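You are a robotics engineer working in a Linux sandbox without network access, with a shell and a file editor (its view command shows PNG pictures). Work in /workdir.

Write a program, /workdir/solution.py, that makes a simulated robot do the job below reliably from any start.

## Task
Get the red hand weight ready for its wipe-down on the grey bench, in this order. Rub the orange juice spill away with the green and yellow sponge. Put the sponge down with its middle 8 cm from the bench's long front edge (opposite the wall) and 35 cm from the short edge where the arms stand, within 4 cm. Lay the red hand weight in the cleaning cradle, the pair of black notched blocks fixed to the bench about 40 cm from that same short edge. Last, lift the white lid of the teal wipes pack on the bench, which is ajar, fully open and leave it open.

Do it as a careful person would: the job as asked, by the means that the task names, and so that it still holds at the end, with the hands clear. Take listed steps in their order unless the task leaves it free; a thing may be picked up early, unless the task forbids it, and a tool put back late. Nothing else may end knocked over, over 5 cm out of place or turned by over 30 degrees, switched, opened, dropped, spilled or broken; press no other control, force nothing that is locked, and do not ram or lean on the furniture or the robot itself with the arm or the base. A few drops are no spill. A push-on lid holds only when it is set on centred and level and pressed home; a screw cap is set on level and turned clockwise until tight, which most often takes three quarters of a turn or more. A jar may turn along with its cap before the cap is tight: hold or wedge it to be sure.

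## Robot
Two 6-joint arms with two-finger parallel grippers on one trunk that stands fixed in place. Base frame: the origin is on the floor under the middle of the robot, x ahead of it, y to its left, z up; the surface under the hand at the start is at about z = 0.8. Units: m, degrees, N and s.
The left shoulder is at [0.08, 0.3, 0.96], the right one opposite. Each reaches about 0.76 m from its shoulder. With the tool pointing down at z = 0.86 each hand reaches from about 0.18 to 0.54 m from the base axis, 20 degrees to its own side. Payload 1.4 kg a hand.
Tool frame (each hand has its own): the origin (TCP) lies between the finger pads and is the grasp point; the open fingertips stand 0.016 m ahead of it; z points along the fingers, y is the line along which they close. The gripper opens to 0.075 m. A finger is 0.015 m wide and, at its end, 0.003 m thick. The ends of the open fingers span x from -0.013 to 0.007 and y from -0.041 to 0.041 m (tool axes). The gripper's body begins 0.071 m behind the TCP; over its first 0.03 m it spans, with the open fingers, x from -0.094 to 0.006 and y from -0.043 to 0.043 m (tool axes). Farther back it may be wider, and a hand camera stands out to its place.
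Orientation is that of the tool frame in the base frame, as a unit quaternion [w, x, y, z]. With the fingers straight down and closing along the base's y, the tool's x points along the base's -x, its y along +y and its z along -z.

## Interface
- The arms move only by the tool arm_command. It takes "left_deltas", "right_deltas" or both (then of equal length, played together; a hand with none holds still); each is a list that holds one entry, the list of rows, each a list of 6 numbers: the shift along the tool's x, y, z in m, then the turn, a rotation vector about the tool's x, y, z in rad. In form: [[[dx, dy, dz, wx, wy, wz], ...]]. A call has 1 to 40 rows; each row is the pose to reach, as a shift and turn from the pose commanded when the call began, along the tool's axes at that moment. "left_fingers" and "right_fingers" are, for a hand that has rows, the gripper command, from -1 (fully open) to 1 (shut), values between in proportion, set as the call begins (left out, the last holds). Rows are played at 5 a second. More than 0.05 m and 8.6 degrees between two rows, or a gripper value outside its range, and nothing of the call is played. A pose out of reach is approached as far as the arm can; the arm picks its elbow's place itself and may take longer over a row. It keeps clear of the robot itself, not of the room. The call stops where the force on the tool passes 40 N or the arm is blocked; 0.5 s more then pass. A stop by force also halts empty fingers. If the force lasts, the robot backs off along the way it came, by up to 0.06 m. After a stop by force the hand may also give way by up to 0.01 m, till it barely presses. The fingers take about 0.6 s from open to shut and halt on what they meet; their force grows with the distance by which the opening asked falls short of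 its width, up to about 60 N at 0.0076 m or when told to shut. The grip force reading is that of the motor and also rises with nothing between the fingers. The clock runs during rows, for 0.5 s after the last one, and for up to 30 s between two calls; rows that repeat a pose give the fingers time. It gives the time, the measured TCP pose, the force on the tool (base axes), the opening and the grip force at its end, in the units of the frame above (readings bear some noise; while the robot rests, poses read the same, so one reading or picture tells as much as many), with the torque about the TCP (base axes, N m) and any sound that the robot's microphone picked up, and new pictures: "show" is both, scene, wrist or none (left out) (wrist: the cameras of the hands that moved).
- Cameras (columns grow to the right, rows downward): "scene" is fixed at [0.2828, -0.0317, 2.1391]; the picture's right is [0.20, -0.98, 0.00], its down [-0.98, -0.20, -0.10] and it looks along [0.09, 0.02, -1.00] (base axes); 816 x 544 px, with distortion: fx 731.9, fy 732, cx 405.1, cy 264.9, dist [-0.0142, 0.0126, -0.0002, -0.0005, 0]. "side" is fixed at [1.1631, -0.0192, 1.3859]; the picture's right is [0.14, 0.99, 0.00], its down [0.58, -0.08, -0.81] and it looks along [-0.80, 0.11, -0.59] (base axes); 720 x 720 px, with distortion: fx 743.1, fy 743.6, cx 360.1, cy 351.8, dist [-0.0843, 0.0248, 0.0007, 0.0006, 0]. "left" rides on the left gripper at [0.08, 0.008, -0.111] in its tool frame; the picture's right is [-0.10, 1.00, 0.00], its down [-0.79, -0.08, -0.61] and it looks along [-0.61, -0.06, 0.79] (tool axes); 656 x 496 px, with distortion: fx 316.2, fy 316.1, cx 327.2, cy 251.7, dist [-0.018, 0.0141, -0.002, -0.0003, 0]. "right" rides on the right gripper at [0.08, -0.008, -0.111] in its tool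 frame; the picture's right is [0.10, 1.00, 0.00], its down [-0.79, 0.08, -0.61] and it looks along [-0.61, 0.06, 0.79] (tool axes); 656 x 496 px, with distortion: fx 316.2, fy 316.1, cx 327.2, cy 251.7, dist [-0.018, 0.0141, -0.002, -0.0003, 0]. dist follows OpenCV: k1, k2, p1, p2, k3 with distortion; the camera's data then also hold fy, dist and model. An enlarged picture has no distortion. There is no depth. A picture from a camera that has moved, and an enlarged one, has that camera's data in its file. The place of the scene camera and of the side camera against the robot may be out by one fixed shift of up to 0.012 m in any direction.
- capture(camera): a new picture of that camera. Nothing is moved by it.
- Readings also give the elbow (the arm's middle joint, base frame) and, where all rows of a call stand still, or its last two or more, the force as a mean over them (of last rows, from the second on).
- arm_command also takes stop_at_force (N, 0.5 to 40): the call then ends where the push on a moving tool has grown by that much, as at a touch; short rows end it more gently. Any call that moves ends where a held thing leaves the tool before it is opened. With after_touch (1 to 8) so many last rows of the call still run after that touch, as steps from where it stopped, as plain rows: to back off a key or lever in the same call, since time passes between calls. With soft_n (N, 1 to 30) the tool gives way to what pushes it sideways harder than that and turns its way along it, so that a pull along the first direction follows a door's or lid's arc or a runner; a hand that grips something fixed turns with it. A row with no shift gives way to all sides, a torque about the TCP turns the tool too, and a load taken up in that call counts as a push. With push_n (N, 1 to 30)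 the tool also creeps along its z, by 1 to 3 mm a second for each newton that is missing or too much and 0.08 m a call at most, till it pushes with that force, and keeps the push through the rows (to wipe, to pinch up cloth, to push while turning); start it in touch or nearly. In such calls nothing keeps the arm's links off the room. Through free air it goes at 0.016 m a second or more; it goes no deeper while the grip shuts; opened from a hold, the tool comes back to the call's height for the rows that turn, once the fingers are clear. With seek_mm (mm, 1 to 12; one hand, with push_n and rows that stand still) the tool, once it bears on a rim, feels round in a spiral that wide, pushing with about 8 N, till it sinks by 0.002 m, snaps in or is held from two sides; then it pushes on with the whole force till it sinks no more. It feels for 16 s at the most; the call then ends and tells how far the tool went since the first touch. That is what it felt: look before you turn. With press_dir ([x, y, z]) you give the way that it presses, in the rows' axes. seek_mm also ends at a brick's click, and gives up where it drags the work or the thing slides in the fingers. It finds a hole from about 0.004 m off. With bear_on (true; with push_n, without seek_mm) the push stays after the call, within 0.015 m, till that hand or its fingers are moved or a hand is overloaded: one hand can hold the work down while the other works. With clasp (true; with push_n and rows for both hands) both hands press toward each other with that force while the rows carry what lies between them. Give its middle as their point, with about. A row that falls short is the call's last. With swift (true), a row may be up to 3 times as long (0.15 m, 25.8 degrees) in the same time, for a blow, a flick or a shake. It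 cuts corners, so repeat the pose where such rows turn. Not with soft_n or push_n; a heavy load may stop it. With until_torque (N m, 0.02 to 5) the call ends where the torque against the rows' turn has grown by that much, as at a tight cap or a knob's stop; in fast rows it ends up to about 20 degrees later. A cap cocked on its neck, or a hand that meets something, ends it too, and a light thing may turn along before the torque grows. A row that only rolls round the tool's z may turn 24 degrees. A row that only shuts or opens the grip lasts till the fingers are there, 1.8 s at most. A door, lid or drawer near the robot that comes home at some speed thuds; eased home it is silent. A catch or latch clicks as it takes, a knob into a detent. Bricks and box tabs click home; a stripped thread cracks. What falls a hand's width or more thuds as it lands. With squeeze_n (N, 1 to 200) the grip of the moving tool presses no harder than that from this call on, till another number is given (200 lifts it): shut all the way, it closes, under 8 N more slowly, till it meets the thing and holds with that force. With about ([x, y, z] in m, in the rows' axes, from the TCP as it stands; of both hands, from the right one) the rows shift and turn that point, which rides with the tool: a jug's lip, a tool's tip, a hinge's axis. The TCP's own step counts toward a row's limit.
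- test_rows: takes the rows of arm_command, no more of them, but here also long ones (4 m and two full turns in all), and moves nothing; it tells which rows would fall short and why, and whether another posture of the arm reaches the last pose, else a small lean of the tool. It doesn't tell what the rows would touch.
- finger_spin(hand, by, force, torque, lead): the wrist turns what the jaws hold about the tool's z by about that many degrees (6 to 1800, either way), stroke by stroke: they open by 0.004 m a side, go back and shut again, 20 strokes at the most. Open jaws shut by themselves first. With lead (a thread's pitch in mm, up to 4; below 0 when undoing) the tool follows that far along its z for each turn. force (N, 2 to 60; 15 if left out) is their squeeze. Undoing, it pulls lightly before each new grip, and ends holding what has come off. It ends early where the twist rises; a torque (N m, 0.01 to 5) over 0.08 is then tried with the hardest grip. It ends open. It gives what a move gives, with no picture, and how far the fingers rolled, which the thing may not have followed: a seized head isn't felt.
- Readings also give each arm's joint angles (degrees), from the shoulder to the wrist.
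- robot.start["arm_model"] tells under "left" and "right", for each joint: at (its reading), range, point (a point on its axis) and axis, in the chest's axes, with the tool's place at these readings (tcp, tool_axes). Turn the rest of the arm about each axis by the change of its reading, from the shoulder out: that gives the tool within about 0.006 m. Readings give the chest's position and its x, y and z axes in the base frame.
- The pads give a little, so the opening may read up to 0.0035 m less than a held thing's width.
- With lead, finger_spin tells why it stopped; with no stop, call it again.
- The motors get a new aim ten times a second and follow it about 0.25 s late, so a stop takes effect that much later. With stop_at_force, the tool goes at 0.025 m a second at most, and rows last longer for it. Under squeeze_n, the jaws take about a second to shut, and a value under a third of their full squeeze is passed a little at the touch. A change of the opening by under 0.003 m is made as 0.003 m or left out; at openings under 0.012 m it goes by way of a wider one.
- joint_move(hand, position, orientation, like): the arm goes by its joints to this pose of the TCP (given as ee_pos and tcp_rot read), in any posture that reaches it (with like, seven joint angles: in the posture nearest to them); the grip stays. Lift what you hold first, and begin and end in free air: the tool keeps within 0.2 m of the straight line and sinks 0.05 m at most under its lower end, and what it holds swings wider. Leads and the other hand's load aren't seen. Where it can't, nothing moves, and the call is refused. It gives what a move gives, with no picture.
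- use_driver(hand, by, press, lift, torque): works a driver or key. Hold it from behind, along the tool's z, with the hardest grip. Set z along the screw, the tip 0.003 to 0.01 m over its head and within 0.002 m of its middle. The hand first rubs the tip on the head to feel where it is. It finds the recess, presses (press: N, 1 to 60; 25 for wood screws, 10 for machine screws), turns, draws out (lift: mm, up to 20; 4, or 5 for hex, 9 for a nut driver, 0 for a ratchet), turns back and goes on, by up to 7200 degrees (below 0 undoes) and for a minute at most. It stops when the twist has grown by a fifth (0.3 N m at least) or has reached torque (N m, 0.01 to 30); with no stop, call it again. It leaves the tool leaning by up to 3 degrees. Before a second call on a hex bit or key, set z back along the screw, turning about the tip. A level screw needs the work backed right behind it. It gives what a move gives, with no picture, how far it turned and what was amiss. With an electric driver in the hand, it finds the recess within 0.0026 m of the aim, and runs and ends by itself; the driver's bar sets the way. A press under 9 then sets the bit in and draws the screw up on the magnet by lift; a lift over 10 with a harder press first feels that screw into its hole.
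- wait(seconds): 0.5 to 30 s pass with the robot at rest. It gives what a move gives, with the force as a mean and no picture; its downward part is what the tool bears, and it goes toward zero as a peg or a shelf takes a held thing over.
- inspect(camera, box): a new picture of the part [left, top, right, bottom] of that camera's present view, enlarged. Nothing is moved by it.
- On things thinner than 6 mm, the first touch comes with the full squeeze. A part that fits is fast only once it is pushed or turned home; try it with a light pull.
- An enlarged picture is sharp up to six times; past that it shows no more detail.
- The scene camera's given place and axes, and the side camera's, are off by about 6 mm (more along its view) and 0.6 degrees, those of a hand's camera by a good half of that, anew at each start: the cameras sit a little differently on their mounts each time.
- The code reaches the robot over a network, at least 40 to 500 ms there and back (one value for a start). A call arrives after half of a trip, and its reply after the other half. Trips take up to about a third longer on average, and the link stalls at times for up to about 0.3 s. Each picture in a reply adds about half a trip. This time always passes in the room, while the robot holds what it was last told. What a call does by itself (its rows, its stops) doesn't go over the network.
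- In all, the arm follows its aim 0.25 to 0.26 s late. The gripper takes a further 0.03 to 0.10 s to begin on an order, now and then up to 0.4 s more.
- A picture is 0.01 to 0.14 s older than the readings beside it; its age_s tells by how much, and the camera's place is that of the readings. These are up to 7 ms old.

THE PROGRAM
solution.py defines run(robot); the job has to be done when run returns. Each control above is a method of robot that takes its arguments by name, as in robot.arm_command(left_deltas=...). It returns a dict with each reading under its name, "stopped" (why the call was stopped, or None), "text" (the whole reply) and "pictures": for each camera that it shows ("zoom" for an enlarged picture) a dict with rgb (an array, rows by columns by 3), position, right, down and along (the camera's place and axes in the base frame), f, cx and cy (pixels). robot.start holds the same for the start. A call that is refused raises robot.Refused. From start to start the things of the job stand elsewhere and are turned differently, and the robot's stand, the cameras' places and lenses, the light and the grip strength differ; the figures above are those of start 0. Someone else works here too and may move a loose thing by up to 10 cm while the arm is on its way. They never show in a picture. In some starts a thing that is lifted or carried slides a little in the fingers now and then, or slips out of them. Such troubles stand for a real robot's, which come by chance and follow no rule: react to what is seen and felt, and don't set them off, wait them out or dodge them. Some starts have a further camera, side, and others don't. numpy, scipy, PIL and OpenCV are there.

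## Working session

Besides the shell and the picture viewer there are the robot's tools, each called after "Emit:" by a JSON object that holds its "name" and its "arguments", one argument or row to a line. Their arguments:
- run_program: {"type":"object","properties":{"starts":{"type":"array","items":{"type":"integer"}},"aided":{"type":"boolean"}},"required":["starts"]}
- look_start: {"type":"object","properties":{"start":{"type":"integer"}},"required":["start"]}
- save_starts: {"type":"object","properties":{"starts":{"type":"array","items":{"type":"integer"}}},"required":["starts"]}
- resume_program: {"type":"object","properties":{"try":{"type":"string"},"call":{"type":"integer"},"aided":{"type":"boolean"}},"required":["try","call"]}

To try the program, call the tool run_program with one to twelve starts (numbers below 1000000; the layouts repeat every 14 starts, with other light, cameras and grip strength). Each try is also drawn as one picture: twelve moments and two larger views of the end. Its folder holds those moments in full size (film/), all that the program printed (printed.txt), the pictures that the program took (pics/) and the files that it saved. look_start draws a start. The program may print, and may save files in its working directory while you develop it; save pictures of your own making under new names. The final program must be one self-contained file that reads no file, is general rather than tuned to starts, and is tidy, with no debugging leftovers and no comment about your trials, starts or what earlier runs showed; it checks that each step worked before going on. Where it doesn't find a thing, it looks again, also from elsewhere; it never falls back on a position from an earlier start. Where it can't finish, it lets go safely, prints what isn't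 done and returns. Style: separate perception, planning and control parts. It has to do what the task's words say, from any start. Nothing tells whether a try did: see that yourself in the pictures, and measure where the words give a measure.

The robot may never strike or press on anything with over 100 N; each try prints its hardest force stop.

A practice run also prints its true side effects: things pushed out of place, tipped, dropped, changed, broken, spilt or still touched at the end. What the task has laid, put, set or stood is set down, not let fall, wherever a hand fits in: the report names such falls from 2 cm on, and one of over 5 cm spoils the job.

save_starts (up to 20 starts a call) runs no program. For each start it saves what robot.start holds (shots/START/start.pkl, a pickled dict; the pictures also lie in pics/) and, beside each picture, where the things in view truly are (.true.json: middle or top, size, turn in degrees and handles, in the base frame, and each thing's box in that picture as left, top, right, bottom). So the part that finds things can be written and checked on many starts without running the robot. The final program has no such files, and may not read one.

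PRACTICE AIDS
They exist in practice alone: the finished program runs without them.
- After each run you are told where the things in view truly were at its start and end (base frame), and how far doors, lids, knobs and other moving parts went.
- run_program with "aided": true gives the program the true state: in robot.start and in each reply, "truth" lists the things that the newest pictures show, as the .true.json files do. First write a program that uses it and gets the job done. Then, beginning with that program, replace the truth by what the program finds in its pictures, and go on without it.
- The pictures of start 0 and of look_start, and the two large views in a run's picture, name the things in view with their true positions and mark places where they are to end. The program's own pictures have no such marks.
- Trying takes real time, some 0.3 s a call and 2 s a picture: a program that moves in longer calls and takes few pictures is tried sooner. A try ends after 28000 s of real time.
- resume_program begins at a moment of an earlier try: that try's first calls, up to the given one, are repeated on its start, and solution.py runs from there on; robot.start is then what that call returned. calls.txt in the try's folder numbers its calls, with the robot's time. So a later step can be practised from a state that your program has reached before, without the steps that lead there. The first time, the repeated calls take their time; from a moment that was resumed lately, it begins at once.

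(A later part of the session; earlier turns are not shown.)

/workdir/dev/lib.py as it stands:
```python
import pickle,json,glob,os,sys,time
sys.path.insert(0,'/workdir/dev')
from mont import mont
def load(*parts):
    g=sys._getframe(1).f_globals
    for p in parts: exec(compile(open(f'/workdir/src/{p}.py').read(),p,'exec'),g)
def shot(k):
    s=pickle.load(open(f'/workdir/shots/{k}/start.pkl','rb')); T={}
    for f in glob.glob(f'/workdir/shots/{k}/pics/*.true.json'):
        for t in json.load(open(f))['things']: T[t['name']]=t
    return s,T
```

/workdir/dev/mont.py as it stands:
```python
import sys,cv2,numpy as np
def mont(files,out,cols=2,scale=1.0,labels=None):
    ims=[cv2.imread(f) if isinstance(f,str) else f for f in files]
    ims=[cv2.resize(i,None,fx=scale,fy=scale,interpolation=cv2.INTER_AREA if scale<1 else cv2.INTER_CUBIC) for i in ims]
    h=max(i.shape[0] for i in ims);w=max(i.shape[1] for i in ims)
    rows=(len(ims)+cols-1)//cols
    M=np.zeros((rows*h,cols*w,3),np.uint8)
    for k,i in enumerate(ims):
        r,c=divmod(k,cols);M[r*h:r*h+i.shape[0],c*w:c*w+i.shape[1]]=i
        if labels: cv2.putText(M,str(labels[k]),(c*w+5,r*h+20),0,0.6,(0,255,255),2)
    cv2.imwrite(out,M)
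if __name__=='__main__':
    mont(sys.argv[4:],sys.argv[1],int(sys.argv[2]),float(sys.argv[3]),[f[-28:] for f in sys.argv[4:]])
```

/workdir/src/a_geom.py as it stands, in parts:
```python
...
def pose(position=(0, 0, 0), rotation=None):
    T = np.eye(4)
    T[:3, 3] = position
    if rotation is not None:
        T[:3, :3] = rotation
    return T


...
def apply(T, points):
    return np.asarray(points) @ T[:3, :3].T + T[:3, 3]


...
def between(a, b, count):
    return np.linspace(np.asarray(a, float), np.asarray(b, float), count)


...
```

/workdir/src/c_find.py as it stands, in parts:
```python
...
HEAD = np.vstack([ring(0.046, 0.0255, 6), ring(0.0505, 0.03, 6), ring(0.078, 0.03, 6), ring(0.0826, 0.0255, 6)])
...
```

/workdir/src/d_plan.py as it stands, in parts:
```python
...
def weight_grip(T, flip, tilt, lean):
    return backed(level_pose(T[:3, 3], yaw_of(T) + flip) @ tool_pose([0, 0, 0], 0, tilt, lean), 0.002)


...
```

Emit:
{"name": "run_program", "arguments": {
  "starts": [2,4,7,11,12],
  "aided": true
}}

```text
start 2: the program ran to its end; ended at 210 s after 90 calls; force stops 0; side effects: none; picture: runs/015_start2/film.png
truly, at the start (base frame, m): sponge middle [0.639, 0.237, 0.816]; cleaning bench top top [1.03, -0.09, 0.8], turned 90.0 degrees; hand weight middle [0.447, 0.115, 0.826], turned 2.0 degrees; right cleaning cradle top [0.73, -0.11, 0.804], turned 90.0 degrees; bench wipes pack lid middle [0.487, -0.095, 0.873], turned to 30.0 degrees (shut 0.0, open 150.0); paper cup middle [0.41, -0.38, 0.856], turned 90.0 degrees; dial middle [0.53, -0.38, 0.848], turned to 0.0 degrees (shut 0.0, open 355.0); kitchen timer middle [0.53, -0.38, 0.817], turned -180.0 degrees; wet wipe middle [0.48, -0.095, 0.834], its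 own corners [[0.498, -0.015, 0.833], [0.462, -0.015, 0.834], [0.462, -0.175, 0.834], [0.498, -0.175, 0.833]], 39% lying open; wipes pack middle [0.48, -0.095, 0.823], turned 180.0 degrees; right bench drawer middle [0.627, 0.12, 0.66], slid to 0.0 (shut 0.0, open 0.36)
truly, at the end (base frame, m): sponge middle [0.691, 0.217, 0.816]; cleaning bench top top [1.03, -0.09, 0.8], turned 90.0 degrees; hand weight middle [0.729, -0.116, 0.833], turned 0.0 degrees; right cleaning cradle top [0.73, -0.11, 0.804], turned 90.0 degrees; bench wipes pack lid middle [0.554, -0.095, 0.865], turned to 150.0 degrees (shut 0.0, open 150.0); paper cup middle [0.41, -0.38, 0.856], turned 90.0 degrees; dial middle [0.53, -0.38, 0.848], turned to 0.0 degrees (shut 0.0, open 355.0); kitchen timer middle [0.53, -0.38, 0.817], turned -180.0 degrees; wet wipe middle [0.481, -0.095, 0.834], its own corners [[0.499, -0.015, 0.833], [0.463, -0.015, 0.834], [0.463, -0.175, 0.834], [0.499, -0.175, 0.833]], 39% lying open; wipes pack middle [0.481, -0.095, 0.823], turned 180.0 degrees
truly, parts that move: bench wipes pack lid turns from 0 (shut) to 150 (open) degrees: 30 at the start, 30 to 150 on the way, 150 at the end; dial turns from 0 (shut) to 355 (open) degrees: 0 at the start, 0 to 0 on the way, 0 at the end; right bench drawer slides from 0 (shut) to 360 (open) mm: 0 at the start, 0 to 0 on the way, 0 at the end; middle bench drawer slides from 0 (shut) to 360 (open) mm: 0 at the start, 0 to 0 on the way, 0 at the end; kitchen scale tare button slides from 0 (shut) to 2 (open) mm: -0 at the start, -0 to -0 on the way, -0 at the end
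.9 -1.5 -0.3]
   [34] rub p [0.642 0.173 0.827] F [5.0, -4.1, 3.7] w 0.0389 g 6.9 off [ 6.  -9.3  3.6] [-0.9 -1.3 -0.5]
   [35] rub p [0.625 0.178 0.826] F [3.9, -5.0, 4.5] w 0.0389 g 6.3 off [ 4.5 -6.1  3.4] [-1.  -1.4 -0.3]
   [37] look_for_spill (array([0.022, 0.012]), array([0.626, 0.055]))
[37|94s] wipe left 6
   [38] check_landed p [0.621 0.101 0.825] F [-0.1, 0.2, 6.9] w 0.0391 g 6.3 off [ 2.4 -4.2  1.9] [-0.1 -0.7  0.2] q [-22.  56.  63.  19. -10.  -4.]
   [39] rub p [0.622 0.096 0.823] F [5.0, -6.5, 6.7] w 0.0391 g 7.5 off [ 3.7 -9.   0.2] [-1.  -0.9 -0.6]
   [40] rub p [0.625 0.097 0.824] F [6.3, -8.0, 6.1] w 0.0391 g 6.8 off [ 3.7 -7.1  0.8] [-1.  -0.6 -0.6]
   [41] rub p [0.619 0.1   0.825] F [7.9, -7.4, 3.2] w 0.0391 g 6.7 off [ 3.8 -5.6  1.5] [-0.8 -0.9 -0.3]
   [43] look_for_spill clean
   [44] check_landed p [0.649 0.218 0.83 ] F [4.5, -1.4, 4.8] w 0.0389 g 5.4 off [ 5.1 -1.2  6.7] [-0.1 -1.5 -0.1] q [-9. 54. 67. 16. -4.  3.]
   [49] survey sponge T([0.676, 0.222, 0.816] yaw 172) weight T([0.386, 0.106, 0.826] yaw 69) pack T([0.462, -0.095, 0.8] yaw 90) cradle T([0.714, -0.108, 0.8] yaw 90) goal [0.662 0.217]
   [50] look_for_spill clean
[50|132s] cradle_weight
[50|132s] bring_weight right .
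   [54] sight err [-17.6   2.3   1.3] [-0.7 -2.6  0.5] mount [  72.6   -6.5 -106.9] bias [0. 0. 0. 0. 0. 0.]
   [57] sight err [-19.1   3.4   0. ] [-1.2 -3.2  0.9] mount [  72.9   -5.7 -107.4] bias [-0.2  0.   0.   0.  -0.3  0. ]
   [57] approach Plan(0.67 t35 l12) q [ 42.  49.  75.  29. -27. -15.] tilt 37
   [61] grasp p [0.385 0.106 0.827] F [-2.6, -3.2, 2.2] w 0.029 g 56.6 off [-1.5  1.7 -0.2] [ 0.2  0.5 -0. ]
   [62] check_landed p [ 0.711 -0.111  0.829] F [-9.3, -1.8, -1.5] w 0.029 g 56.1 off [-1.2 -1.1 -1.8] [-0.2  0.6 -0.5] q [ 13.  69.  51.   8. -25. -78.]
   [69] survey sponge T([0.676, 0.222, 0.816] yaw 172) weight T([0.715, -0.116, 0.826] yaw 89) pack T([0.462, -0.095, 0.8] yaw 90) cradle T([0.714, -0.108, 0.8] yaw 90) goal [0.662 0.217]
   [70] look_for_spill clean
[70|176s] open_lid
   [74] sight err [-12.2  -0.3  -3.9] [-1.3 -2.7  1.1] mount [  72.9   -5.7 -107.4] bias [0. 0. 0. 0. 0. 0.]
   [78] sight err [-9.9 -2.3 -3.5] [-1.1 -2.7  1.4] mount [  72.9   -5.7 -107.4] bias [0.1 0.  0.  0.  0.2 0.2]
   [88] survey sponge T([0.676, 0.222, 0.816] yaw 172) weight T([0.715, -0.116, 0.826] yaw 89) pack T([0.463, -0.094, 0.8] yaw 90) cradle T([0.714, -0.108, 0.8] yaw 90) goal [0.662 0.217]
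   [90] look_for_spill clean
All done.
calls 90 real 729

start 4: the program ran to its end; ended at 201 s after 94 calls; force stops 0; side effects: none; picture: runs/015_start4/film.png
truly, at the start (base frame, m): sponge middle [0.647, 0.221, 0.816]; hand weight middle [0.416, 0.17, 0.826], turned -59.0 degrees; right cleaning cradle top [0.68, -0.11, 0.804], turned 90.0 degrees; bench wipes pack lid middle [0.437, -0.095, 0.873], turned to 30.0 degrees (shut 0.0, open 150.0); dial middle [0.48, -0.38, 0.848], turned to 0.0 degrees (shut 0.0, open 355.0); kitchen timer middle [0.48, -0.38, 0.817], turned -180.0 degrees; paper cup middle [0.36, -0.38, 0.856], turned 90.0 degrees; wet wipe middle [0.43, -0.095, 0.834], its own corners [[0.448, -0.015, 0.833], [0.412, -0.015, 0.834], [0.412, -0.175, 0.834], [0.448, -0.175, 0.833]], 39% lying open; wipes pack middle [0.43, -0.095, 0.823], turned 180.0 degrees; kitchen scale tare button middle [0.745, -0.264, 0.819], slid to -0.0 (shut 0.0, open 0.002); kitchen scale middle [0.8, -0.35, 0.809], turned 180.0 degrees; right bench drawer middle [0.577, 0.12, 0.66], slid to 0.0 (shut 0.0, open 0.36)
truly, at the end (base frame, m): sponge middle [0.628, 0.213, 0.816]; hand weight middle [0.684, -0.102, 0.834], turned -3.0 degrees; right cleaning cradle top [0.68, -0.11, 0.804], turned 90.0 degrees; bench wipes pack lid middle [0.505, -0.095, 0.865], turned to 150.0 degrees (shut 0.0, open 150.0); paper cup middle [0.36, -0.38, 0.856], turned 90.0 degrees; dial middle [0.48, -0.38, 0.848], turned to 0.0 degrees (shut 0.0, open 355.0); kitchen timer middle [0.48, -0.38, 0.817], turned -180.0 degrees; wet wipe middle [0.432, -0.095, 0.834], its own corners [[0.451, -0.015, 0.833], [0.415, -0.015, 0.834], [0.414,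 -0.175, 0.834], [0.45, -0.175, 0.833]], 40% lying open; wipes pack middle [0.432, -0.095, 0.823], turned 180.0 degrees
truly, parts that move: bench wipes pack lid turns from 0 (shut) to 150 (open) degrees: 30 at the start, 30 to 150 on the way, 150 at the end; dial turns from 0 (shut) to 355 (open) degrees: 0 at the start, 0 to 0 on the way, 0 at the end; kitchen scale tare button slides from 0 (shut) to 2 (open) mm: -0 at the start, -0 to -0 on the way, -0 at the end; right bench drawer slides from 0 (shut) to 360 (open) mm: 0 at the start, 0 to 0 on the way, 0 at the end; middle bench drawer slides from 0 (shut) to 360 (open) mm: 0 at the start, 0 to 0 on the way, 0 at the end
ft 4
   [34] check_landed p [0.612 0.185 0.823] F [1.5, 0.0, 5.4] w 0.0376 g 6.2 off [ 0.4 -0.1 -0. ] [-0.   0.2 -0.6] q [-13.  45.  79.  21.  -2.  -3.]
   [35] rub p [0.613 0.184 0.823] F [1.6, -4.2, 3.7] w 0.0376 g 6.2 off [ 1.6 -1.5 -0.3] [-0.4 -0.1 -0.2]
   [36] rub p [0.629 0.18  0.823] F [4.8, -4.8, 4.0] w 0.0376 g 6.9 off [ 1.6 -3.  -0. ] [-0.6 -0.3 -0.4]
   [37] rub p [0.598 0.185 0.823] F [3.3, -4.4, 2.6] w 0.0376 g 6.5 off [ 2.1 -2.9 -0.1] [-0.5  0.2 -0.4]
   [39] look_for_spill clean
   [40] check_landed p [0.629 0.222 0.826] F [1.6, -0.2, 4.1] w 0.0375 g 5.9 off [ 0.5 -0.2  3. ] [ 0.   0.1 -0. ] q [-9. 47. 75. 23. -0. -0.]
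   [45] survey sponge T([0.641, 0.221, 0.816] yaw 173) weight T([0.371, 0.13, 0.826] yaw 73) pack T([0.446, -0.092, 0.8] yaw 91) cradle T([0.696, -0.104, 0.8] yaw 91) goal [0.644 0.22 ]
   [46] look_for_spill clean
[46|108s] cradle_weight
[46|108s] bring_weight right .
Setback: the weight has been moved
   [51] survey sponge T([0.641, 0.221, 0.816] yaw 173) weight T([0.423, 0.124, 0.826] yaw 72) pack T([0.446, -0.092, 0.8] yaw 91) cradle T([0.696, -0.104, 0.8] yaw 91) goal [0.644 0.22 ]
   [52] look_for_spill clean
[52|122s] cradle_weight
[52|122s] bring_weight right .
   [56] sight err [ 15.8 -13.7  -4.9] [-5.4  0.7 -0.3] mount [  79.1   -5.9 -108.9] bias [0. 0. 0. 0. 0. 0.]
   [60] sight err [ 17.6 -13.8  -6. ] [-4.6  1.3  0. ] mount [  78.1   -6.1 -105.9] bias [-0.   0.3 -0.8  0.   1.   0. ]
   [60] approach Plan(0.76 t20 l-12) q [ 54.  55.  60.  38.   3. -20.] tilt 23
   [64] grasp p [0.423 0.124 0.828] F [-1.9, -0.2, 1.5] w 0.0289 g 57.2 off [1.  0.3 0.5] [-0.2 -0.5 -0. ]
   [65] check_landed p [ 0.702 -0.106  0.842] F [-5.3, -0.8, 1.0] w 0.0289 g 57.6 off [ 6.5 -1.  10.1] [ 0.5 -1.8  0.2] q [ 19.  61.  55.  20. -12. -72.]
   [72] survey sponge T([0.641, 0.221, 0.816] yaw 172) weight T([0.704, -0.099, 0.826] yaw 88) pack T([0.446, -0.092, 0.8] yaw 91) cradle T([0.696, -0.104, 0.8] yaw 91) goal [0.644 0.22 ]
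   [73] look_for_spill clean
[73|165s] open_lid
   [77] sight err [ 30.6  -8.8 -14.8] [-4.1  1.5 -0.7] mount [  78.1   -6.1 -105.9] bias [0. 0. 0. 0. 0. 0.]
   [81] sight err [ 31.9  -8.6 -14.5] [-3.8  1.5  0.1] mount [  78.1   -6.1 -105.9] bias [ 0.   0.   0.  -0.2  0.8 -0.1]
   [92] survey sponge T([0.641, 0.221, 0.816] yaw 173) weight T([0.704, -0.099, 0.826] yaw 88) pack T([0.448, -0.092, 0.8] yaw 91) cradle T([0.696, -0.104, 0.8] yaw 91) goal [0.644 0.22 ]
   [94] look_for_spill clean
All done.
calls 94 real 597

start 7: the program ran to its end; ended at 150 s after 68 calls; force stops 0; side effects: none; picture: runs/015_start7/film.png
truly, at the start (base frame, m): sponge middle [0.47, 0.136, 0.816]; hand weight middle [0.362, 0.151, 0.826], turned -174.0 degrees; right cleaning cradle top [0.68, -0.11, 0.804], turned 90.0 degrees; bench wipes pack lid middle [0.437, -0.095, 0.873], turned to 30.0 degrees (shut 0.0, open 150.0); dial middle [0.48, -0.38, 0.848], turned to 0.0 degrees (shut 0.0, open 355.0); kitchen timer middle [0.48, -0.38, 0.817], turned -180.0 degrees; paper cup middle [0.36, -0.38, 0.856], turned 90.0 degrees; wet wipe middle [0.43, -0.095, 0.834], its own corners [[0.448, -0.015, 0.833], [0.412, -0.015, 0.834], [0.412, -0.175, 0.834], [0.448, -0.175, 0.833]], 39% lying open; wipes pack middle [0.43, -0.095, 0.823], turned 180.0 degrees; kitchen scale tare button middle [0.745, -0.264, 0.819], slid to -0.0 (shut 0.0, open 0.002); kitchen scale middle [0.8, -0.35, 0.809], turned 180.0 degrees; right bench drawer middle [0.577, 0.12, 0.66], slid to 0.0 (shut 0.0, open 0.36)
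truly, at the end (base frame, m): sponge middle [0.631, 0.211, 0.816]; hand weight middle [0.678, -0.112, 0.833], turned 178.0 degrees; right cleaning cradle top [0.68, -0.11, 0.804], turned 90.0 degrees; bench wipes pack lid middle [0.505, -0.095, 0.865], turned to 150.0 degrees (shut 0.0, open 150.0); paper cup middle [0.36, -0.38, 0.856], turned 90.0 degrees; dial middle [0.48, -0.38, 0.848], turned to 0.0 degrees (shut 0.0, open 355.0); kitchen timer middle [0.48, -0.38, 0.817], turned -180.0 degrees; wet wipe middle [0.433, -0.095, 0.834], its own corners [[0.452, -0.015, 0.833], [0.416, -0.015, 0.834], [0.414, -0.175, 0.834], [0.45, -0.175, 0.833]], 40% lying open; wipes pack middle [0.433, -0.095, 0.823], turned 179.0 degrees
truly, parts that move: bench wipes pack lid turns from 0 (shut) to 150 (open) degrees: 30 at the start, 30 to 150 on the way, 150 at the end; dial turns from 0 (shut) to 355 (open) degrees: 0 at the start, 0 to 0 on the way, 0 at the end; kitchen scale tare button slides from 0 (shut) to 2 (open) mm: -0 at the start, -0 to -0 on the way, -0 at the end; right bench drawer slides from 0 (shut) to 360 (open) mm: 0 at the start, 0 to 0 on the way, 0 at the end
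ght err [ 6.2  2.3 -8.4] [ 0.8 -2.1 -0.1] mount [  78.3   10.1 -107.6] bias [-0.1 -0.3  0.4 -0.1 -0.5 -0.1]
   [11] approach Plan(0.54 t0.0 l0.0) q [-31.  36.  92.  45. -34. -93.] tilt 36
   [16] grasp p [0.469 0.126 0.827] F [0.3, -0.2, 2.4] w 0.0389 g 5.0 off [ 1.   1.1 -0.1] [ 0.3 -0.  -0.1]
[16|30s] wipe left 4
   [17] check_landed p [0.586 0.18  0.822] F [-2.2, 0.1, 5.7] w 0.0389 g 5.1 off [-0.3  1.3 -1.3] [ 0.1 -0.  -0.4] q [-15.  45.  79.  24.  -9. -15.]
   [18] rub p [0.588 0.175 0.822] F [8.4, -5.1, 2.5] w 0.0389 g 4.8 off [ 1.6 -3.9 -1.1] [-1.1 -0.4 -0.4]
   [19] rub p [0.592 0.176 0.822] F [6.7, -4.9, 2.9] w 0.0389 g 4.5 off [ 1.7 -3.4 -1. ] [-0.8 -0.5 -0.1]
   [20] rub p [0.585 0.176 0.822] F [5.3, -3.9, 3.3] w 0.0389 g 4.2 off [ 1.9 -3.1 -0.9] [-0.8 -0.1  0.1]
   [22] look_for_spill clean
   [23] check_landed p [0.619 0.215 0.826] F [2.4, 0.0, 4.2] w 0.0389 g 4.1 off [ 0.9 -0.6  3. ] [ 0.1 -0.3 -0.4] q [-9. 50. 70. 27.  1. -0.]
   [28] survey sponge T([0.638, 0.213, 0.816] yaw 167) weight T([0.366, 0.154, 0.826] yaw 96) pack T([0.435, -0.097, 0.8] yaw 90) cradle T([0.685, -0.112, 0.8] yaw 90) goal [0.633 0.213]
   [29] look_for_spill clean
[29|73s] cradle_weight
[29|73s] bring_weight right .
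   [33] sight err [10.  -6.1 -4.7] [-3.1 -1.4  1.7] mount [  79.5   -8.4 -109.7] bias [0. 0. 0. 0. 0. 0.]
   [36] sight err [12.2 -6.5 -7.4] [-3.1 -1.5  1.8] mount [  79.5   -8.4 -109.7] bias [ 0.   0.   0.  -0.1 -0.3  0. ]
   [36] approach Plan(0.82 t35 l12) q [ 50.  58.  56.  44. -35. -34.] tilt 37
   [39] grasp p [0.367 0.155 0.829] F [1.6, 0.8, 1.5] w 0.0292 g 56.1 off [-0.1  2.3  1.7] [ 0.3  0.5 -0.2]
   [40] check_landed p [ 0.686 -0.113  0.836] F [-5.4, -0.8, -2.1] w 0.0292 g 56.1 off [ 1.9 -0.2  4.6] [ 0.2 -0.5 -0.1] q [ 14.  58.  62.  16. -28. -73.]
   [47] survey sponge T([0.638, 0.213, 0.816] yaw 168) weight T([0.688, -0.113, 0.826] yaw 88) pack T([0.435, -0.097, 0.8] yaw 90) cradle T([0.685, -0.112, 0.8] yaw 90) goal [0.633 0.213]
   [48] look_for_spill clean
[48|115s] open_lid
   [52] sight err [ 18.8 -12.4 -13.8] [-3.6 -1.2  3. ] mount [  79.5   -8.4 -109.7] bias [0. 0. 0. 0. 0. 0.]
   [55] sight err [ 19.5 -15.3 -14.2] [-3.8 -0.9  3.1] mount [  79.5   -8.4 -109.7] bias [ 0.   0.  -0.2  0.   0.   0. ]
   [66] survey sponge T([0.638, 0.213, 0.816] yaw 168) weight T([0.688, -0.113, 0.826] yaw 88) pack T([0.438, -0.097, 0.8] yaw 89) cradle T([0.685, -0.112, 0.8] yaw 90) goal [0.633 0.213]
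   [68] look_for_spill clean
All done.
calls 68 real 474

start 11: the program ran to its end; ended at 279 s after 177 calls; force stops 0; side effects: red hand weight is still touched; picture: runs/015_start11/film.png
truly, at the start (base frame, m): sponge middle [0.52, 0.125, 0.816]; hand weight middle [0.442, 0.274, 0.826], turned -168.0 degrees; right cleaning cradle top [0.73, -0.06, 0.804], turned 90.0 degrees; bench wipes pack lid middle [0.487, -0.045, 0.873], turned to 30.0 degrees (shut 0.0, open 150.0); paper cup middle [0.41, -0.33, 0.856], turned 90.0 degrees; dial middle [0.53, -0.33, 0.848], turned to 0.0 degrees (shut 0.0, open 355.0); kitchen timer middle [0.53, -0.33, 0.817], turned -180.0 degrees; wet wipe middle [0.48, -0.045, 0.834], its own corners [[0.498, 0.035, 0.833], [0.462, 0.035, 0.834], [0.462, -0.125, 0.834], [0.498, -0.125, 0.833]], 39% lying open; wipes pack middle [0.48, -0.045, 0.823], turned 180.0 degrees; right bench drawer middle [0.627, 0.17, 0.66], slid to 0.0 (shut 0.0, open 0.36)
truly, at the end (base frame, m): sponge middle [0.673, 0.276, 0.816]; hand weight middle [0.299, 0.511, 0.99], turned -57.0 degrees; right cleaning cradle top [0.73, -0.06, 0.804], turned 90.0 degrees; bench wipes pack lid middle [0.487, -0.045, 0.873], turned to 30.0 degrees (shut 0.0, open 150.0); paper cup middle [0.41, -0.33, 0.856], turned 90.0 degrees; dial middle [0.53, -0.33, 0.848], turned to 0.0 degrees (shut 0.0, open 355.0); kitchen timer middle [0.53, -0.33, 0.817], turned -180.0 degrees; wet wipe middle [0.48, -0.045, 0.834], its own corners [[0.498, 0.035, 0.833], [0.462, 0.035, 0.834], [0.462, -0.125, 0.834], [0.498, -0.125, 0.833]], 39% lying open; wipes pack middle [0.48, -0.045, 0.823], turned 180.0 degrees
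truly, parts that move: bench wipes pack lid turns from 0 (shut) to 150 (open) degrees: 30 at the start, 30 to 30 on the way, 30 at the end; dial turns from 0 (shut) to 355 (open) degrees: 0 at the start, 0 to 0 on the way, 0 at the end; right bench drawer slides from 0 (shut) to 360 (open) mm: 0 at the start, 0 to 0 on the way, 0 at the end
.1 -0. ] mount [  80.2    9.3 -108.1] bias [0. 0. 0. 0. 0. 0.]
   [11] sight err [ 1.  -9.4  3.1] [-2.  -7.1 -0.1] mount [  80.2    9.3 -108.1] bias [0.  0.  0.  0.  0.3 0. ]
   [11] approach Plan(0.16 t0.0 l0.0) q [-23.  34. 102.  13. -10.  -6.] tilt 40
   STOP 14 stopped in row 2 (left hand): the held thing left the tool; the commanded pose is now the measured one
   [15] grasp p [0.504 0.125 0.828] F [-1.2, 0.1, -0.1] w 0.0373 g 4.8 off [ 3.8 -1.7  3.4] [-0.3 -0.6 -0.3]
[15|25s] wipe left 4
   [16] check_landed p [0.654 0.23  0.823] F [-6.6, 0.3, 5.9] w 0.0375 g 6.0 off [1.  0.5 0.3] [-0.3 -0.3 -0.2] q [-5. 62. 50. 36.  6.  8.]
   [17] rub p [0.657 0.23  0.823] F [-6.9, -1.5, 2.8] w 0.0375 g 5.8 off [ 3.4  0.6 -0.3] [-0.6 -0.4 -0.2]
   [18] rub p [0.665 0.224 0.822] F [-5.7, -2.6, 3.8] w 0.0375 g 6.6 off [ 1.8 -3.2 -1. ] [-0.5 -0.6 -0.4]
   [19] rub p [0.645 0.232 0.823] F [-9.9, -2.4, 3.1] w 0.0375 g 6.6 off [ 2.  -0.3 -0.2] [-0.2 -0.3  0.1]
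   [21] look_for_spill clean
   [22] check_landed p [0.651 0.266 0.826] F [-7.7, 0.0, 2.6] w 0.0375 g 5.8 off [ 2.2 -0.8  2.8] [-0.3 -0.4  0. ] q [-3. 59. 55. 32. -1.  1.]
   [27] survey sponge T([0.672, 0.279, 0.816] yaw 4) weight T([0.439, 0.275, 0.826] yaw 102) pack T([0.479, -0.046, 0.8] yaw 90) cradle T([0.728, -0.06, 0.8] yaw 90) goal [0.676 0.265]
   [28] look_for_spill clean
[28|64s] cradle_weight
[28|64s] bring_weight left .
   [32] sight err [-8.3 -0.9  1.7] [-2.3 -6.7  0.1] mount [  80.2    9.3 -108.1] bias [0. 0. 0. 0. 0. 0.]
   [36] sight err [-5.3 -2.5  6.6] [-2.8 -6.5 -0.1] mount [  80.2    9.3 -108.1] bias [ 0.  -0.3  0.  -0.3  0.   0. ]
   [36] approach Plan(0.92 t-10 l12) q [-16.  38.  96.  48. -15.  62.] tilt 16
Setback: the weight is not in the fingers
   STOP 40 stopped in row 3 (left hand): the held thing left the tool; the commanded pose is now the measured one
Setback: stopped in row 3 (left hand): the held thing left the tool; the commanded pose is now the measured one
Setback: not found: weight
Setback: not found: weight
Setback: not found: weight
Setback: not found: weight
Setback: not found: weight
Setback: not found: weight
Setback: not found: weight
Setback: not found: weight
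Setback: not found: weight
Setback: not found: weight
Setback: not found: weight
Setback: not found: weight
Setback: not found: weight
Setback: not found: weight
Setback: not found: weight
Setback: not found: weight
Setback: not found: weight
Not done: lay the weight in the cradle; open the lid
calls 177 real 941

start 12: the program ran to its end; ended at 175 s after 85 calls; force stops 0; side effects: none; picture: runs/015_start12/film.png
truly, at the start (base frame, m): sponge middle [0.416, 0.246, 0.816]; hand weight middle [0.406, 0.086, 0.826], turned -78.0 degrees; right cleaning cradle top [0.73, -0.11, 0.804], turned 90.0 degrees; bench wipes pack lid middle [0.487, -0.095, 0.873], turned to 30.0 degrees (shut 0.0, open 150.0); paper cup middle [0.41, -0.38, 0.856], turned 90.0 degrees; dial middle [0.53, -0.38, 0.848], turned to 0.0 degrees (shut 0.0, open 355.0); kitchen timer middle [0.53, -0.38, 0.817], turned -180.0 degrees; wet wipe middle [0.48, -0.095, 0.834], its own corners [[0.498, -0.015, 0.833], [0.462, -0.015, 0.834], [0.462, -0.175, 0.834], [0.498, -0.175, 0.833]], 39% lying open; wipes pack middle [0.48, -0.095, 0.823], turned 180.0 degrees; right bench drawer middle [0.627, 0.12, 0.66], slid to 0.0 (shut 0.0, open 0.36)
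truly, at the end (base frame, m): sponge middle [0.686, 0.215, 0.816]; hand weight middle [0.732, -0.11, 0.833], turned 177.0 degrees; right cleaning cradle top [0.73, -0.11, 0.804], turned 90.0 degrees; bench wipes pack lid middle [0.555, -0.094, 0.865], turned to 150.0 degrees (shut 0.0, open 150.0); paper cup middle [0.41, -0.38, 0.856], turned 90.0 degrees; dial middle [0.53, -0.38, 0.848], turned to 0.0 degrees (shut 0.0, open 355.0); kitchen timer middle [0.53, -0.38, 0.817], turned -180.0 degrees; wet wipe middle [0.483, -0.096, 0.834], its own corners [[0.5, -0.015, 0.833], [0.464, -0.016, 0.834], [0.466, -0.176, 0.834], [0.502, -0.175, 0.833]], 41% lying open; wipes pack middle [0.483, -0.095, 0.823], turned -179.0 degrees
truly, parts that move: bench wipes pack lid turns from 0 (shut) to 150 (open) degrees: 30 at the start, 30 to 150 on the way, 150 at the end; dial turns from 0 (shut) to 355 (open) degrees: 0 at the start, 0 to 0 on the way, 0 at the end; right bench drawer slides from 0 (shut) to 360 (open) mm: 0 at the start, 0 to 0 on the way, 0 at the end; kitchen scale tare button slides from 0 (shut) to 2 (open) mm: -0 at the start, -0 to -0 on the way, -0 at the end
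pproach Plan(0.89 t0.0 l0.0) q [  8.  20. 122.  28.  41.  77.] tilt 45
   STOP 31 stopped in row 2 (left hand): the held thing left the tool; the commanded pose is now the measured one
   [32] grasp p [0.433 0.26  0.823] F [-1.0, 0.3, 1.9] w 0.0374 g 6.9 off [-0.3 -1.4 -0.1] [-0.2  0.   0.2]
[32|61s] wipe left 4
   [33] check_landed p [0.687 0.167 0.824] F [-6.8, 1.0, 5.0] w 0.0376 g 6.2 off [-0.5 -1.8  1.1] [-0.  -0.4  0.3] q [-11.  55.  67.  13.   4.   9.]
   [34] rub p [0.687 0.167 0.824] F [-8.4, -0.9, 4.7] w 0.0376 g 6.6 off [-0.2 -1.9  0.8] [-0.5  0.   0.1]
   [35] rub p [0.706 0.159 0.824] F [-8.0, -1.4, 3.5] w 0.0376 g 7.0 off [-0.8 -3.2  1. ] [-0.1 -0.2 -0. ]
   [36] rub p [0.668 0.173 0.824] F [-7.7, -1.0, 3.6] w 0.0376 g 6.8 off [-0.9 -2.5  0.6] [-0.1 -0.   0.2]
   [38] look_for_spill clean
   [39] check_landed p [0.683 0.207 0.827] F [-5.6, 0.9, 3.3] w 0.0374 g 6.5 off [ 0.5 -2.4  4.1] [ 0.  -0.5 -0.1] q [-9. 52. 74.  9. -2.  3.]
   [44] survey sponge T([0.717, 0.209, 0.816] yaw 172) weight T([0.404, 0.093, 0.826] yaw 83) pack T([0.504, -0.108, 0.8] yaw 89) cradle T([0.759, -0.124, 0.8] yaw 90) goal [0.702 0.207]
   [45] look_for_spill clean
[45|105s] cradle_weight
[45|105s] bring_weight right .
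   [49] sight err [ 17.1 -20.9   2.2] [-1.8  2.2 -4.2] mount [  75.8   -8.8 -106.2] bias [0. 0. 0. 0. 0. 0.]
   [53] sight err [ 19.5 -19.9  -0. ] [-2.1  3.1 -3.9] mount [  75.8   -8.8 -106.2] bias [-0.1  0.2 -0.7  0.1 -0.1 -0. ]
   [53] approach Plan(0.67 t35 l12) q [ 45.  49.  74.  33. -30. -33.] tilt 37
   [56] grasp p [0.402 0.094 0.828] F [-1.5, -3.6, 1.3] w 0.029 g 58.3 off [-2.3  2.2  0.1] [0.3 0.3 0.3]
   [57] check_landed p [ 0.761 -0.123  0.844] F [-4.0, -0.9, 2.4] w 0.0288 g 58.2 off [ 3.2  2.9 13. ] [ 0.  -2.2  0. ] q [ 13.  69.  55.  -3. -28. -82.]
   [64] survey sponge T([0.717, 0.209, 0.816] yaw 171) weight T([0.765, -0.123, 0.826] yaw 87) pack T([0.504, -0.108, 0.8] yaw 89) cradle T([0.759, -0.124, 0.8] yaw 90) goal [0.702 0.207]
   [65] look_for_spill clean
[65|145s] open_lid
   [69] sight err [33.4 -3.1 -7. ] [ 1.4  3.  -6.5] mount [  75.8   -8.8 -106.2] bias [0. 0. 0. 0. 0. 0.]
   [74] sight err [28.8 -2.7 -6.6] [ 1.2  2.7 -6.5] mount [  75.8   -8.8 -106.2] bias [-0.5 -0.  -0.3  0.1 -0.  -0.1]
   [83] survey sponge T([0.717, 0.209, 0.816] yaw 171) weight T([0.765, -0.123, 0.826] yaw 87) pack T([0.506, -0.109, 0.8] yaw 90) cradle T([0.759, -0.124, 0.8] yaw 90) goal [0.702 0.207]
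   [85] look_for_spill clean
All done.
calls 85 real 550
```

```bash
cd /workdir/dev; cat > showcalls.py <<'E'
from lib import *
load('a_geom')
class U(pickle.Unpickler):
    def find_class(self,m,n):
        try: return super().find_class(m,n)
        except Exception: return object
L=U(open(f'../runs/{sys.argv[1]}/log.pkl','rb')).load()
a,b=int(sys.argv[2]),int(sys.argv[3])
for e in L:
    if e['kind']=='arm_command' and a<=e['n']<=b:
        side='left' if 'left_deltas' in e['args'] else 'right'; r=e['read']
        print(e['n'],side,'rows',len(e['args'][side+'_deltas'][0]),'fing',e['args'].get(side+'_fingers'),'t',r['clock'],'p',r[side+'_ee_pos'],'w',r[side+'_width'],'g',r[side+'_finger_force'],'F',r[side+'_wrist_force'],'|',r.get('stopped'))
        if len(sys.argv)>4: print(e['text'])
E
python3 showcalls.py 015_start11 11 16; python3 showcalls.py 015_start11 36 42;  python3 showcalls.py 015_start11 39 40 t; python3 showcalls.py 015_start12 29 33
```

```text
12 left rows 4 fing None t 20.1 p [0.4764, 0.1388, 0.8474] w 0.0751 g 0.0 F [-6.5, 2.0, 1.0] | None
13 left rows 5 fing None t 21.7 p [0.4984, 0.1375, 0.8209] w 0.0751 g 0.0 F [-3.3, 0.8, 0.3] | None
14 left rows 4 fing -0.01333333333333342 t 23.3 p [0.5032, 0.1349, 0.8253] w 0.0373 g 5.3 F [-0.7, -0.5, 0.2] | stopped in row 2 (left hand): the held thing left the tool; the commanded pose is now the measured one
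15 left rows 4 fing -0.01333333333333342 t 24.7 p [0.5033, 0.1349, 0.8253] w 0.0373 g 4.8 F [-1.2, 0.1, -0.1] | None
16 left rows 28 fing None t 31.1 p [0.6531, 0.2398, 0.8202] w 0.0375 g 6.0 F [-6.6, 0.3, 5.9] | None
37 left rows 5 fing None t 79.0 p [0.4388, 0.2696, 0.8553] w 0.0599 g 0.1 F [0.8, -0.5, 1.8] | None
38 left rows 5 fing None t 80.7 p [0.4444, 0.2784, 0.821] w 0.0599 g 0.0 F [0.2, -1.0, 3.0] | None
39 left rows 4 fing 1.0 t 82.3 p [0.4467, 0.279, 0.8225] w 0.0418 g 48.8 F [0.8, -0.7, 2.2] | None
40 left rows 21 fing None t 84.1 p [0.434, 0.267, 0.8386] w 0.0297 g 49.7 F [0.0, -1.1, -6.1] | stopped in row 3 (left hand): the held thing left the tool; the commanded pose is now the measured one
41 left rows 21 fing None t 88.9 p [0.2843, 0.4873, 0.993] w 0.0297 g 49.8 F [1.9, 1.0, -10.6] | None
39 left rows 4 fing 1.0 t 82.3 p [0.4467, 0.279, 0.8225] w 0.0418 g 48.8 F [0.8, -0.7, 2.2] | None
clock: 82.3
left_ee_pos: [0.4467, 0.279, 0.8225]
left_tcp_rot: [-0.062, 0.631, 0.763, 0.124]
left_wrist_force: [0.8, -0.7, 2.2]
left_mean force: [0.9, -0.47, 3.07]
left_wrist_torque: [-0.3, 0.08, -0.18]
left_width: 0.0418
left_finger_force: 48.8
left_joint angles: [15.5, 37.5, 0.0, 95.7, 47.4, 105.9, -63.5]
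left_elbow: [0.234, 0.252, 1.1691]
right_ee_pos: [0.2996, -0.3001, 1.0223]
right_tcp_rot: [0.176, 0.001, 0.984, 0.001]
right_wrist_force: [0.6, 0.3, 0.4]
right_mean force: [0.06, 0.42, 0.29]
right_wrist_torque: [0.03, 0.03, 0.0]
right_width: 0.0751
right_finger_force: 0.1
right_joint angles: [-0.1, -15.4, 0.0, 108.2, 66.9, 89.9, -0.1]
right_elbow: [0.0101, -0.3001, 1.214]
left joints allow a turn about the tool's z of: [50.0, -190.0]
chest position: [-0.0, -0.0001, 0.96]
chest axes: [[1.0, 0.0, 0.0001], [0.0, 1.0, 0.0], [-0.0001, 0.0, 1.0]]
40 left rows 21 fing None t 84.1 p [0.434, 0.267, 0.8386] w 0.0297 g 49.7 F [0.0, -1.1, -6.1] | stopped in row 3 (left hand): the held thing left the tool; the commanded pose is now the measured one
clock: 84.1
left_ee_pos: [0.434, 0.267, 0.8386]
left_tcp_rot: [-0.026, 0.625, 0.776, 0.082]
left_wrist_force: [0.0, -1.1, -6.1]
left_wrist_torque: [0.19, 0.2, -0.02]
left_width: 0.0297
left_finger_force: 49.7
left_joint angles: [15.3, 32.1, 0.0, 98.3, 48.5, 99.8, -62.5]
left_elbow: [0.2151, 0.258, 1.1842]
right_ee_pos: [0.2995, -0.2999, 1.0223]
right_tcp_rot: [0.176, 0.0, 0.984, 0.001]
right_wrist_force: [0.1, 1.1, 1.4]
right_wrist_torque: [-0.04, -0.01, 0.04]
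right_width: 0.0751
right_finger_force: 0.1
right_joint angles: [-0.1, -15.4, 0.0, 108.2, 66.9, 89.9, -0.1]
right_elbow: [0.0101, -0.3001, 1.214]
left joints allow a turn about the tool's z of: [50.0, -190.0]
chest position: [0.0001, 0.0, 0.96]
chest axes: [[1.0, 0.0, -0.0001], [0.0, 1.0, -0.0001], [0.0001, 0.0001, 1.0]]
stopped in row 3 (left hand): the held thing left the tool; the commanded pose is now the measured one
29 left rows 4 fing None t 57.0 p [0.3983, 0.2946, 0.8512] w 0.075 g 0.0 F [-0.6, 0.8, 0.8] | None
30 left rows 5 fing None t 58.7 p [0.4062, 0.2712, 0.8263] w 0.075 g 0.1 F [-0.8, 0.8, 1.7] | None
31 left rows 4 fing -0.01333333333333342 t 59.9 p [0.4061, 0.2704, 0.8263] w 0.0374 g 6.8 F [-0.6, 0.4, 2.0] | stopped in row 2 (left hand): the held thing left the tool; the commanded pose is now the measured one
32 left rows 4 fing -0.01333333333333342 t 61.4 p [0.4068, 0.2703, 0.8274] w 0.0374 g 6.9 F [-1.0, 0.3, 1.9] | None
33 left rows 36 fing None t 69.4 p [0.6608, 0.1773, 0.8286] w 0.0376 g 6.2 F [-6.8, 1.0, 5.0] | None
```

View /workdir/runs/015_start11/film.png

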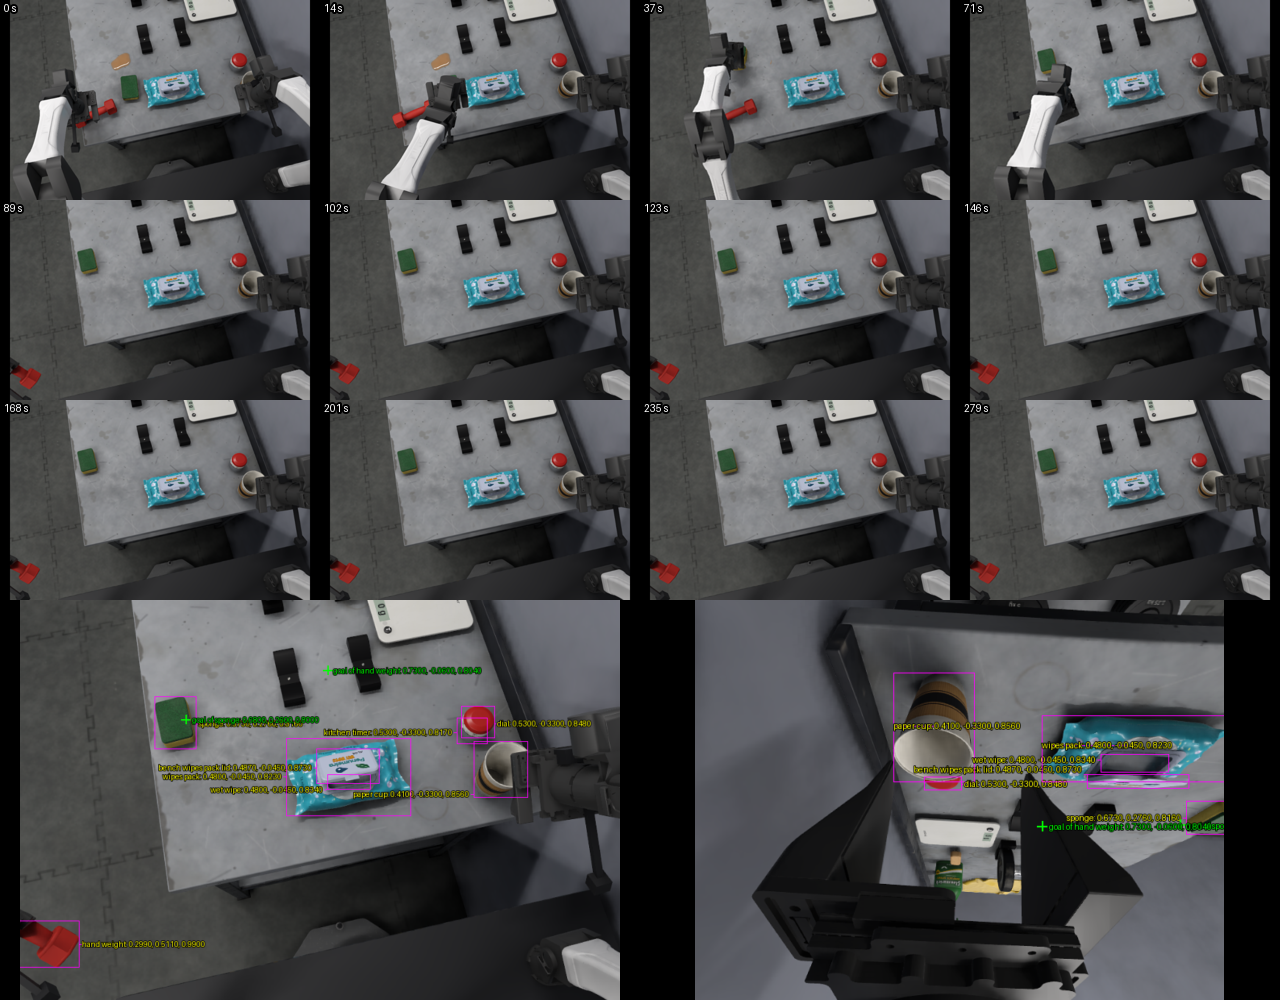

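```bash
cd /workdir/dev; cat > t8.py <<'E'
from lib import *
load('a_geom','b_see','c_find','d_plan')
from scipy.spatial import ConvexHull
H=ConvexHull(HEAD).equations
def gap(tilt,lean):
    T=weight_grip(pose(),0,tilt,lean)
    e=np.vstack([between(a,b,30) for a,b in [((0.008,0,0.015),(0.008,0,-0.05)),((-0.0105,0,0.008),(-0.0632,0,-0.05))]])
    P=np.vstack([e+[0,s*.0145,0] for s in (1,-1)])
    out=[]
    for sgn in (1,-1):
        for d in np.arange(0,.05,.001):
            p=apply(T,P)*[sgn,1,1]+[d,0,0]
            if ((p@H[:,:3].T+H[:,3]).max(axis=1)<0).any(): break
        out.append(round(d*1000))
    return out
for tilt in range(-10,51,5): print(tilt,[gap(tilt,l) for l in (0,15,30)])
E
python3 t8.py
cat > showlanded.py <<'E'
from lib import *
load('a_geom','b_see','c_find','d_plan')
class U(pickle.Unpickler):
    def find_class(self,m,n):
        try: return super().find_class(m,n)
        except Exception: return object
ims=[]
for f in sys.argv[1:]:
    L=U(open(f'../runs/{f}/log.pkl','rb')).load()
    for e in L:
        if e.get('kind')=='landed':
            ims.append(np.hstack([e['picture']['rgb'],cv2.resize(e['zoom']['rgb'],(744,496))]))
cv2.imwrite('/tmp/l.png',cv2.resize(np.vstack(ims),None,fx=.7,fy=.7,interpolation=cv2.INTER_AREA)[...,::-1])
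E
python3 showlanded.py 015_start2 015_start4 015_start7 015_start12
```

```text
-10 [[0, 36], [2, 36], [4, 36]]
-5 [[6, 37], [9, 37], [10, 37]]
0 [[12, 39], [14, 39], [15, 39]]
5 [[16, 37], [18, 37], [19, 37]]
10 [[20, 35], [21, 35], [22, 35]]
15 [[24, 33], [24, 33], [25, 34]]
20 [[26, 31], [26, 31], [27, 32]]
25 [[28, 29], [29, 29], [29, 30]]
30 [[30, 26], [30, 27], [31, 28]]
35 [[32, 23], [32, 24], [32, 25]]
40 [[34, 19], [34, 20], [34, 22]]
45 [[35, 14], [35, 16], [35, 18]]
50 [[35, 8], [35, 11], [35, 13]]
```

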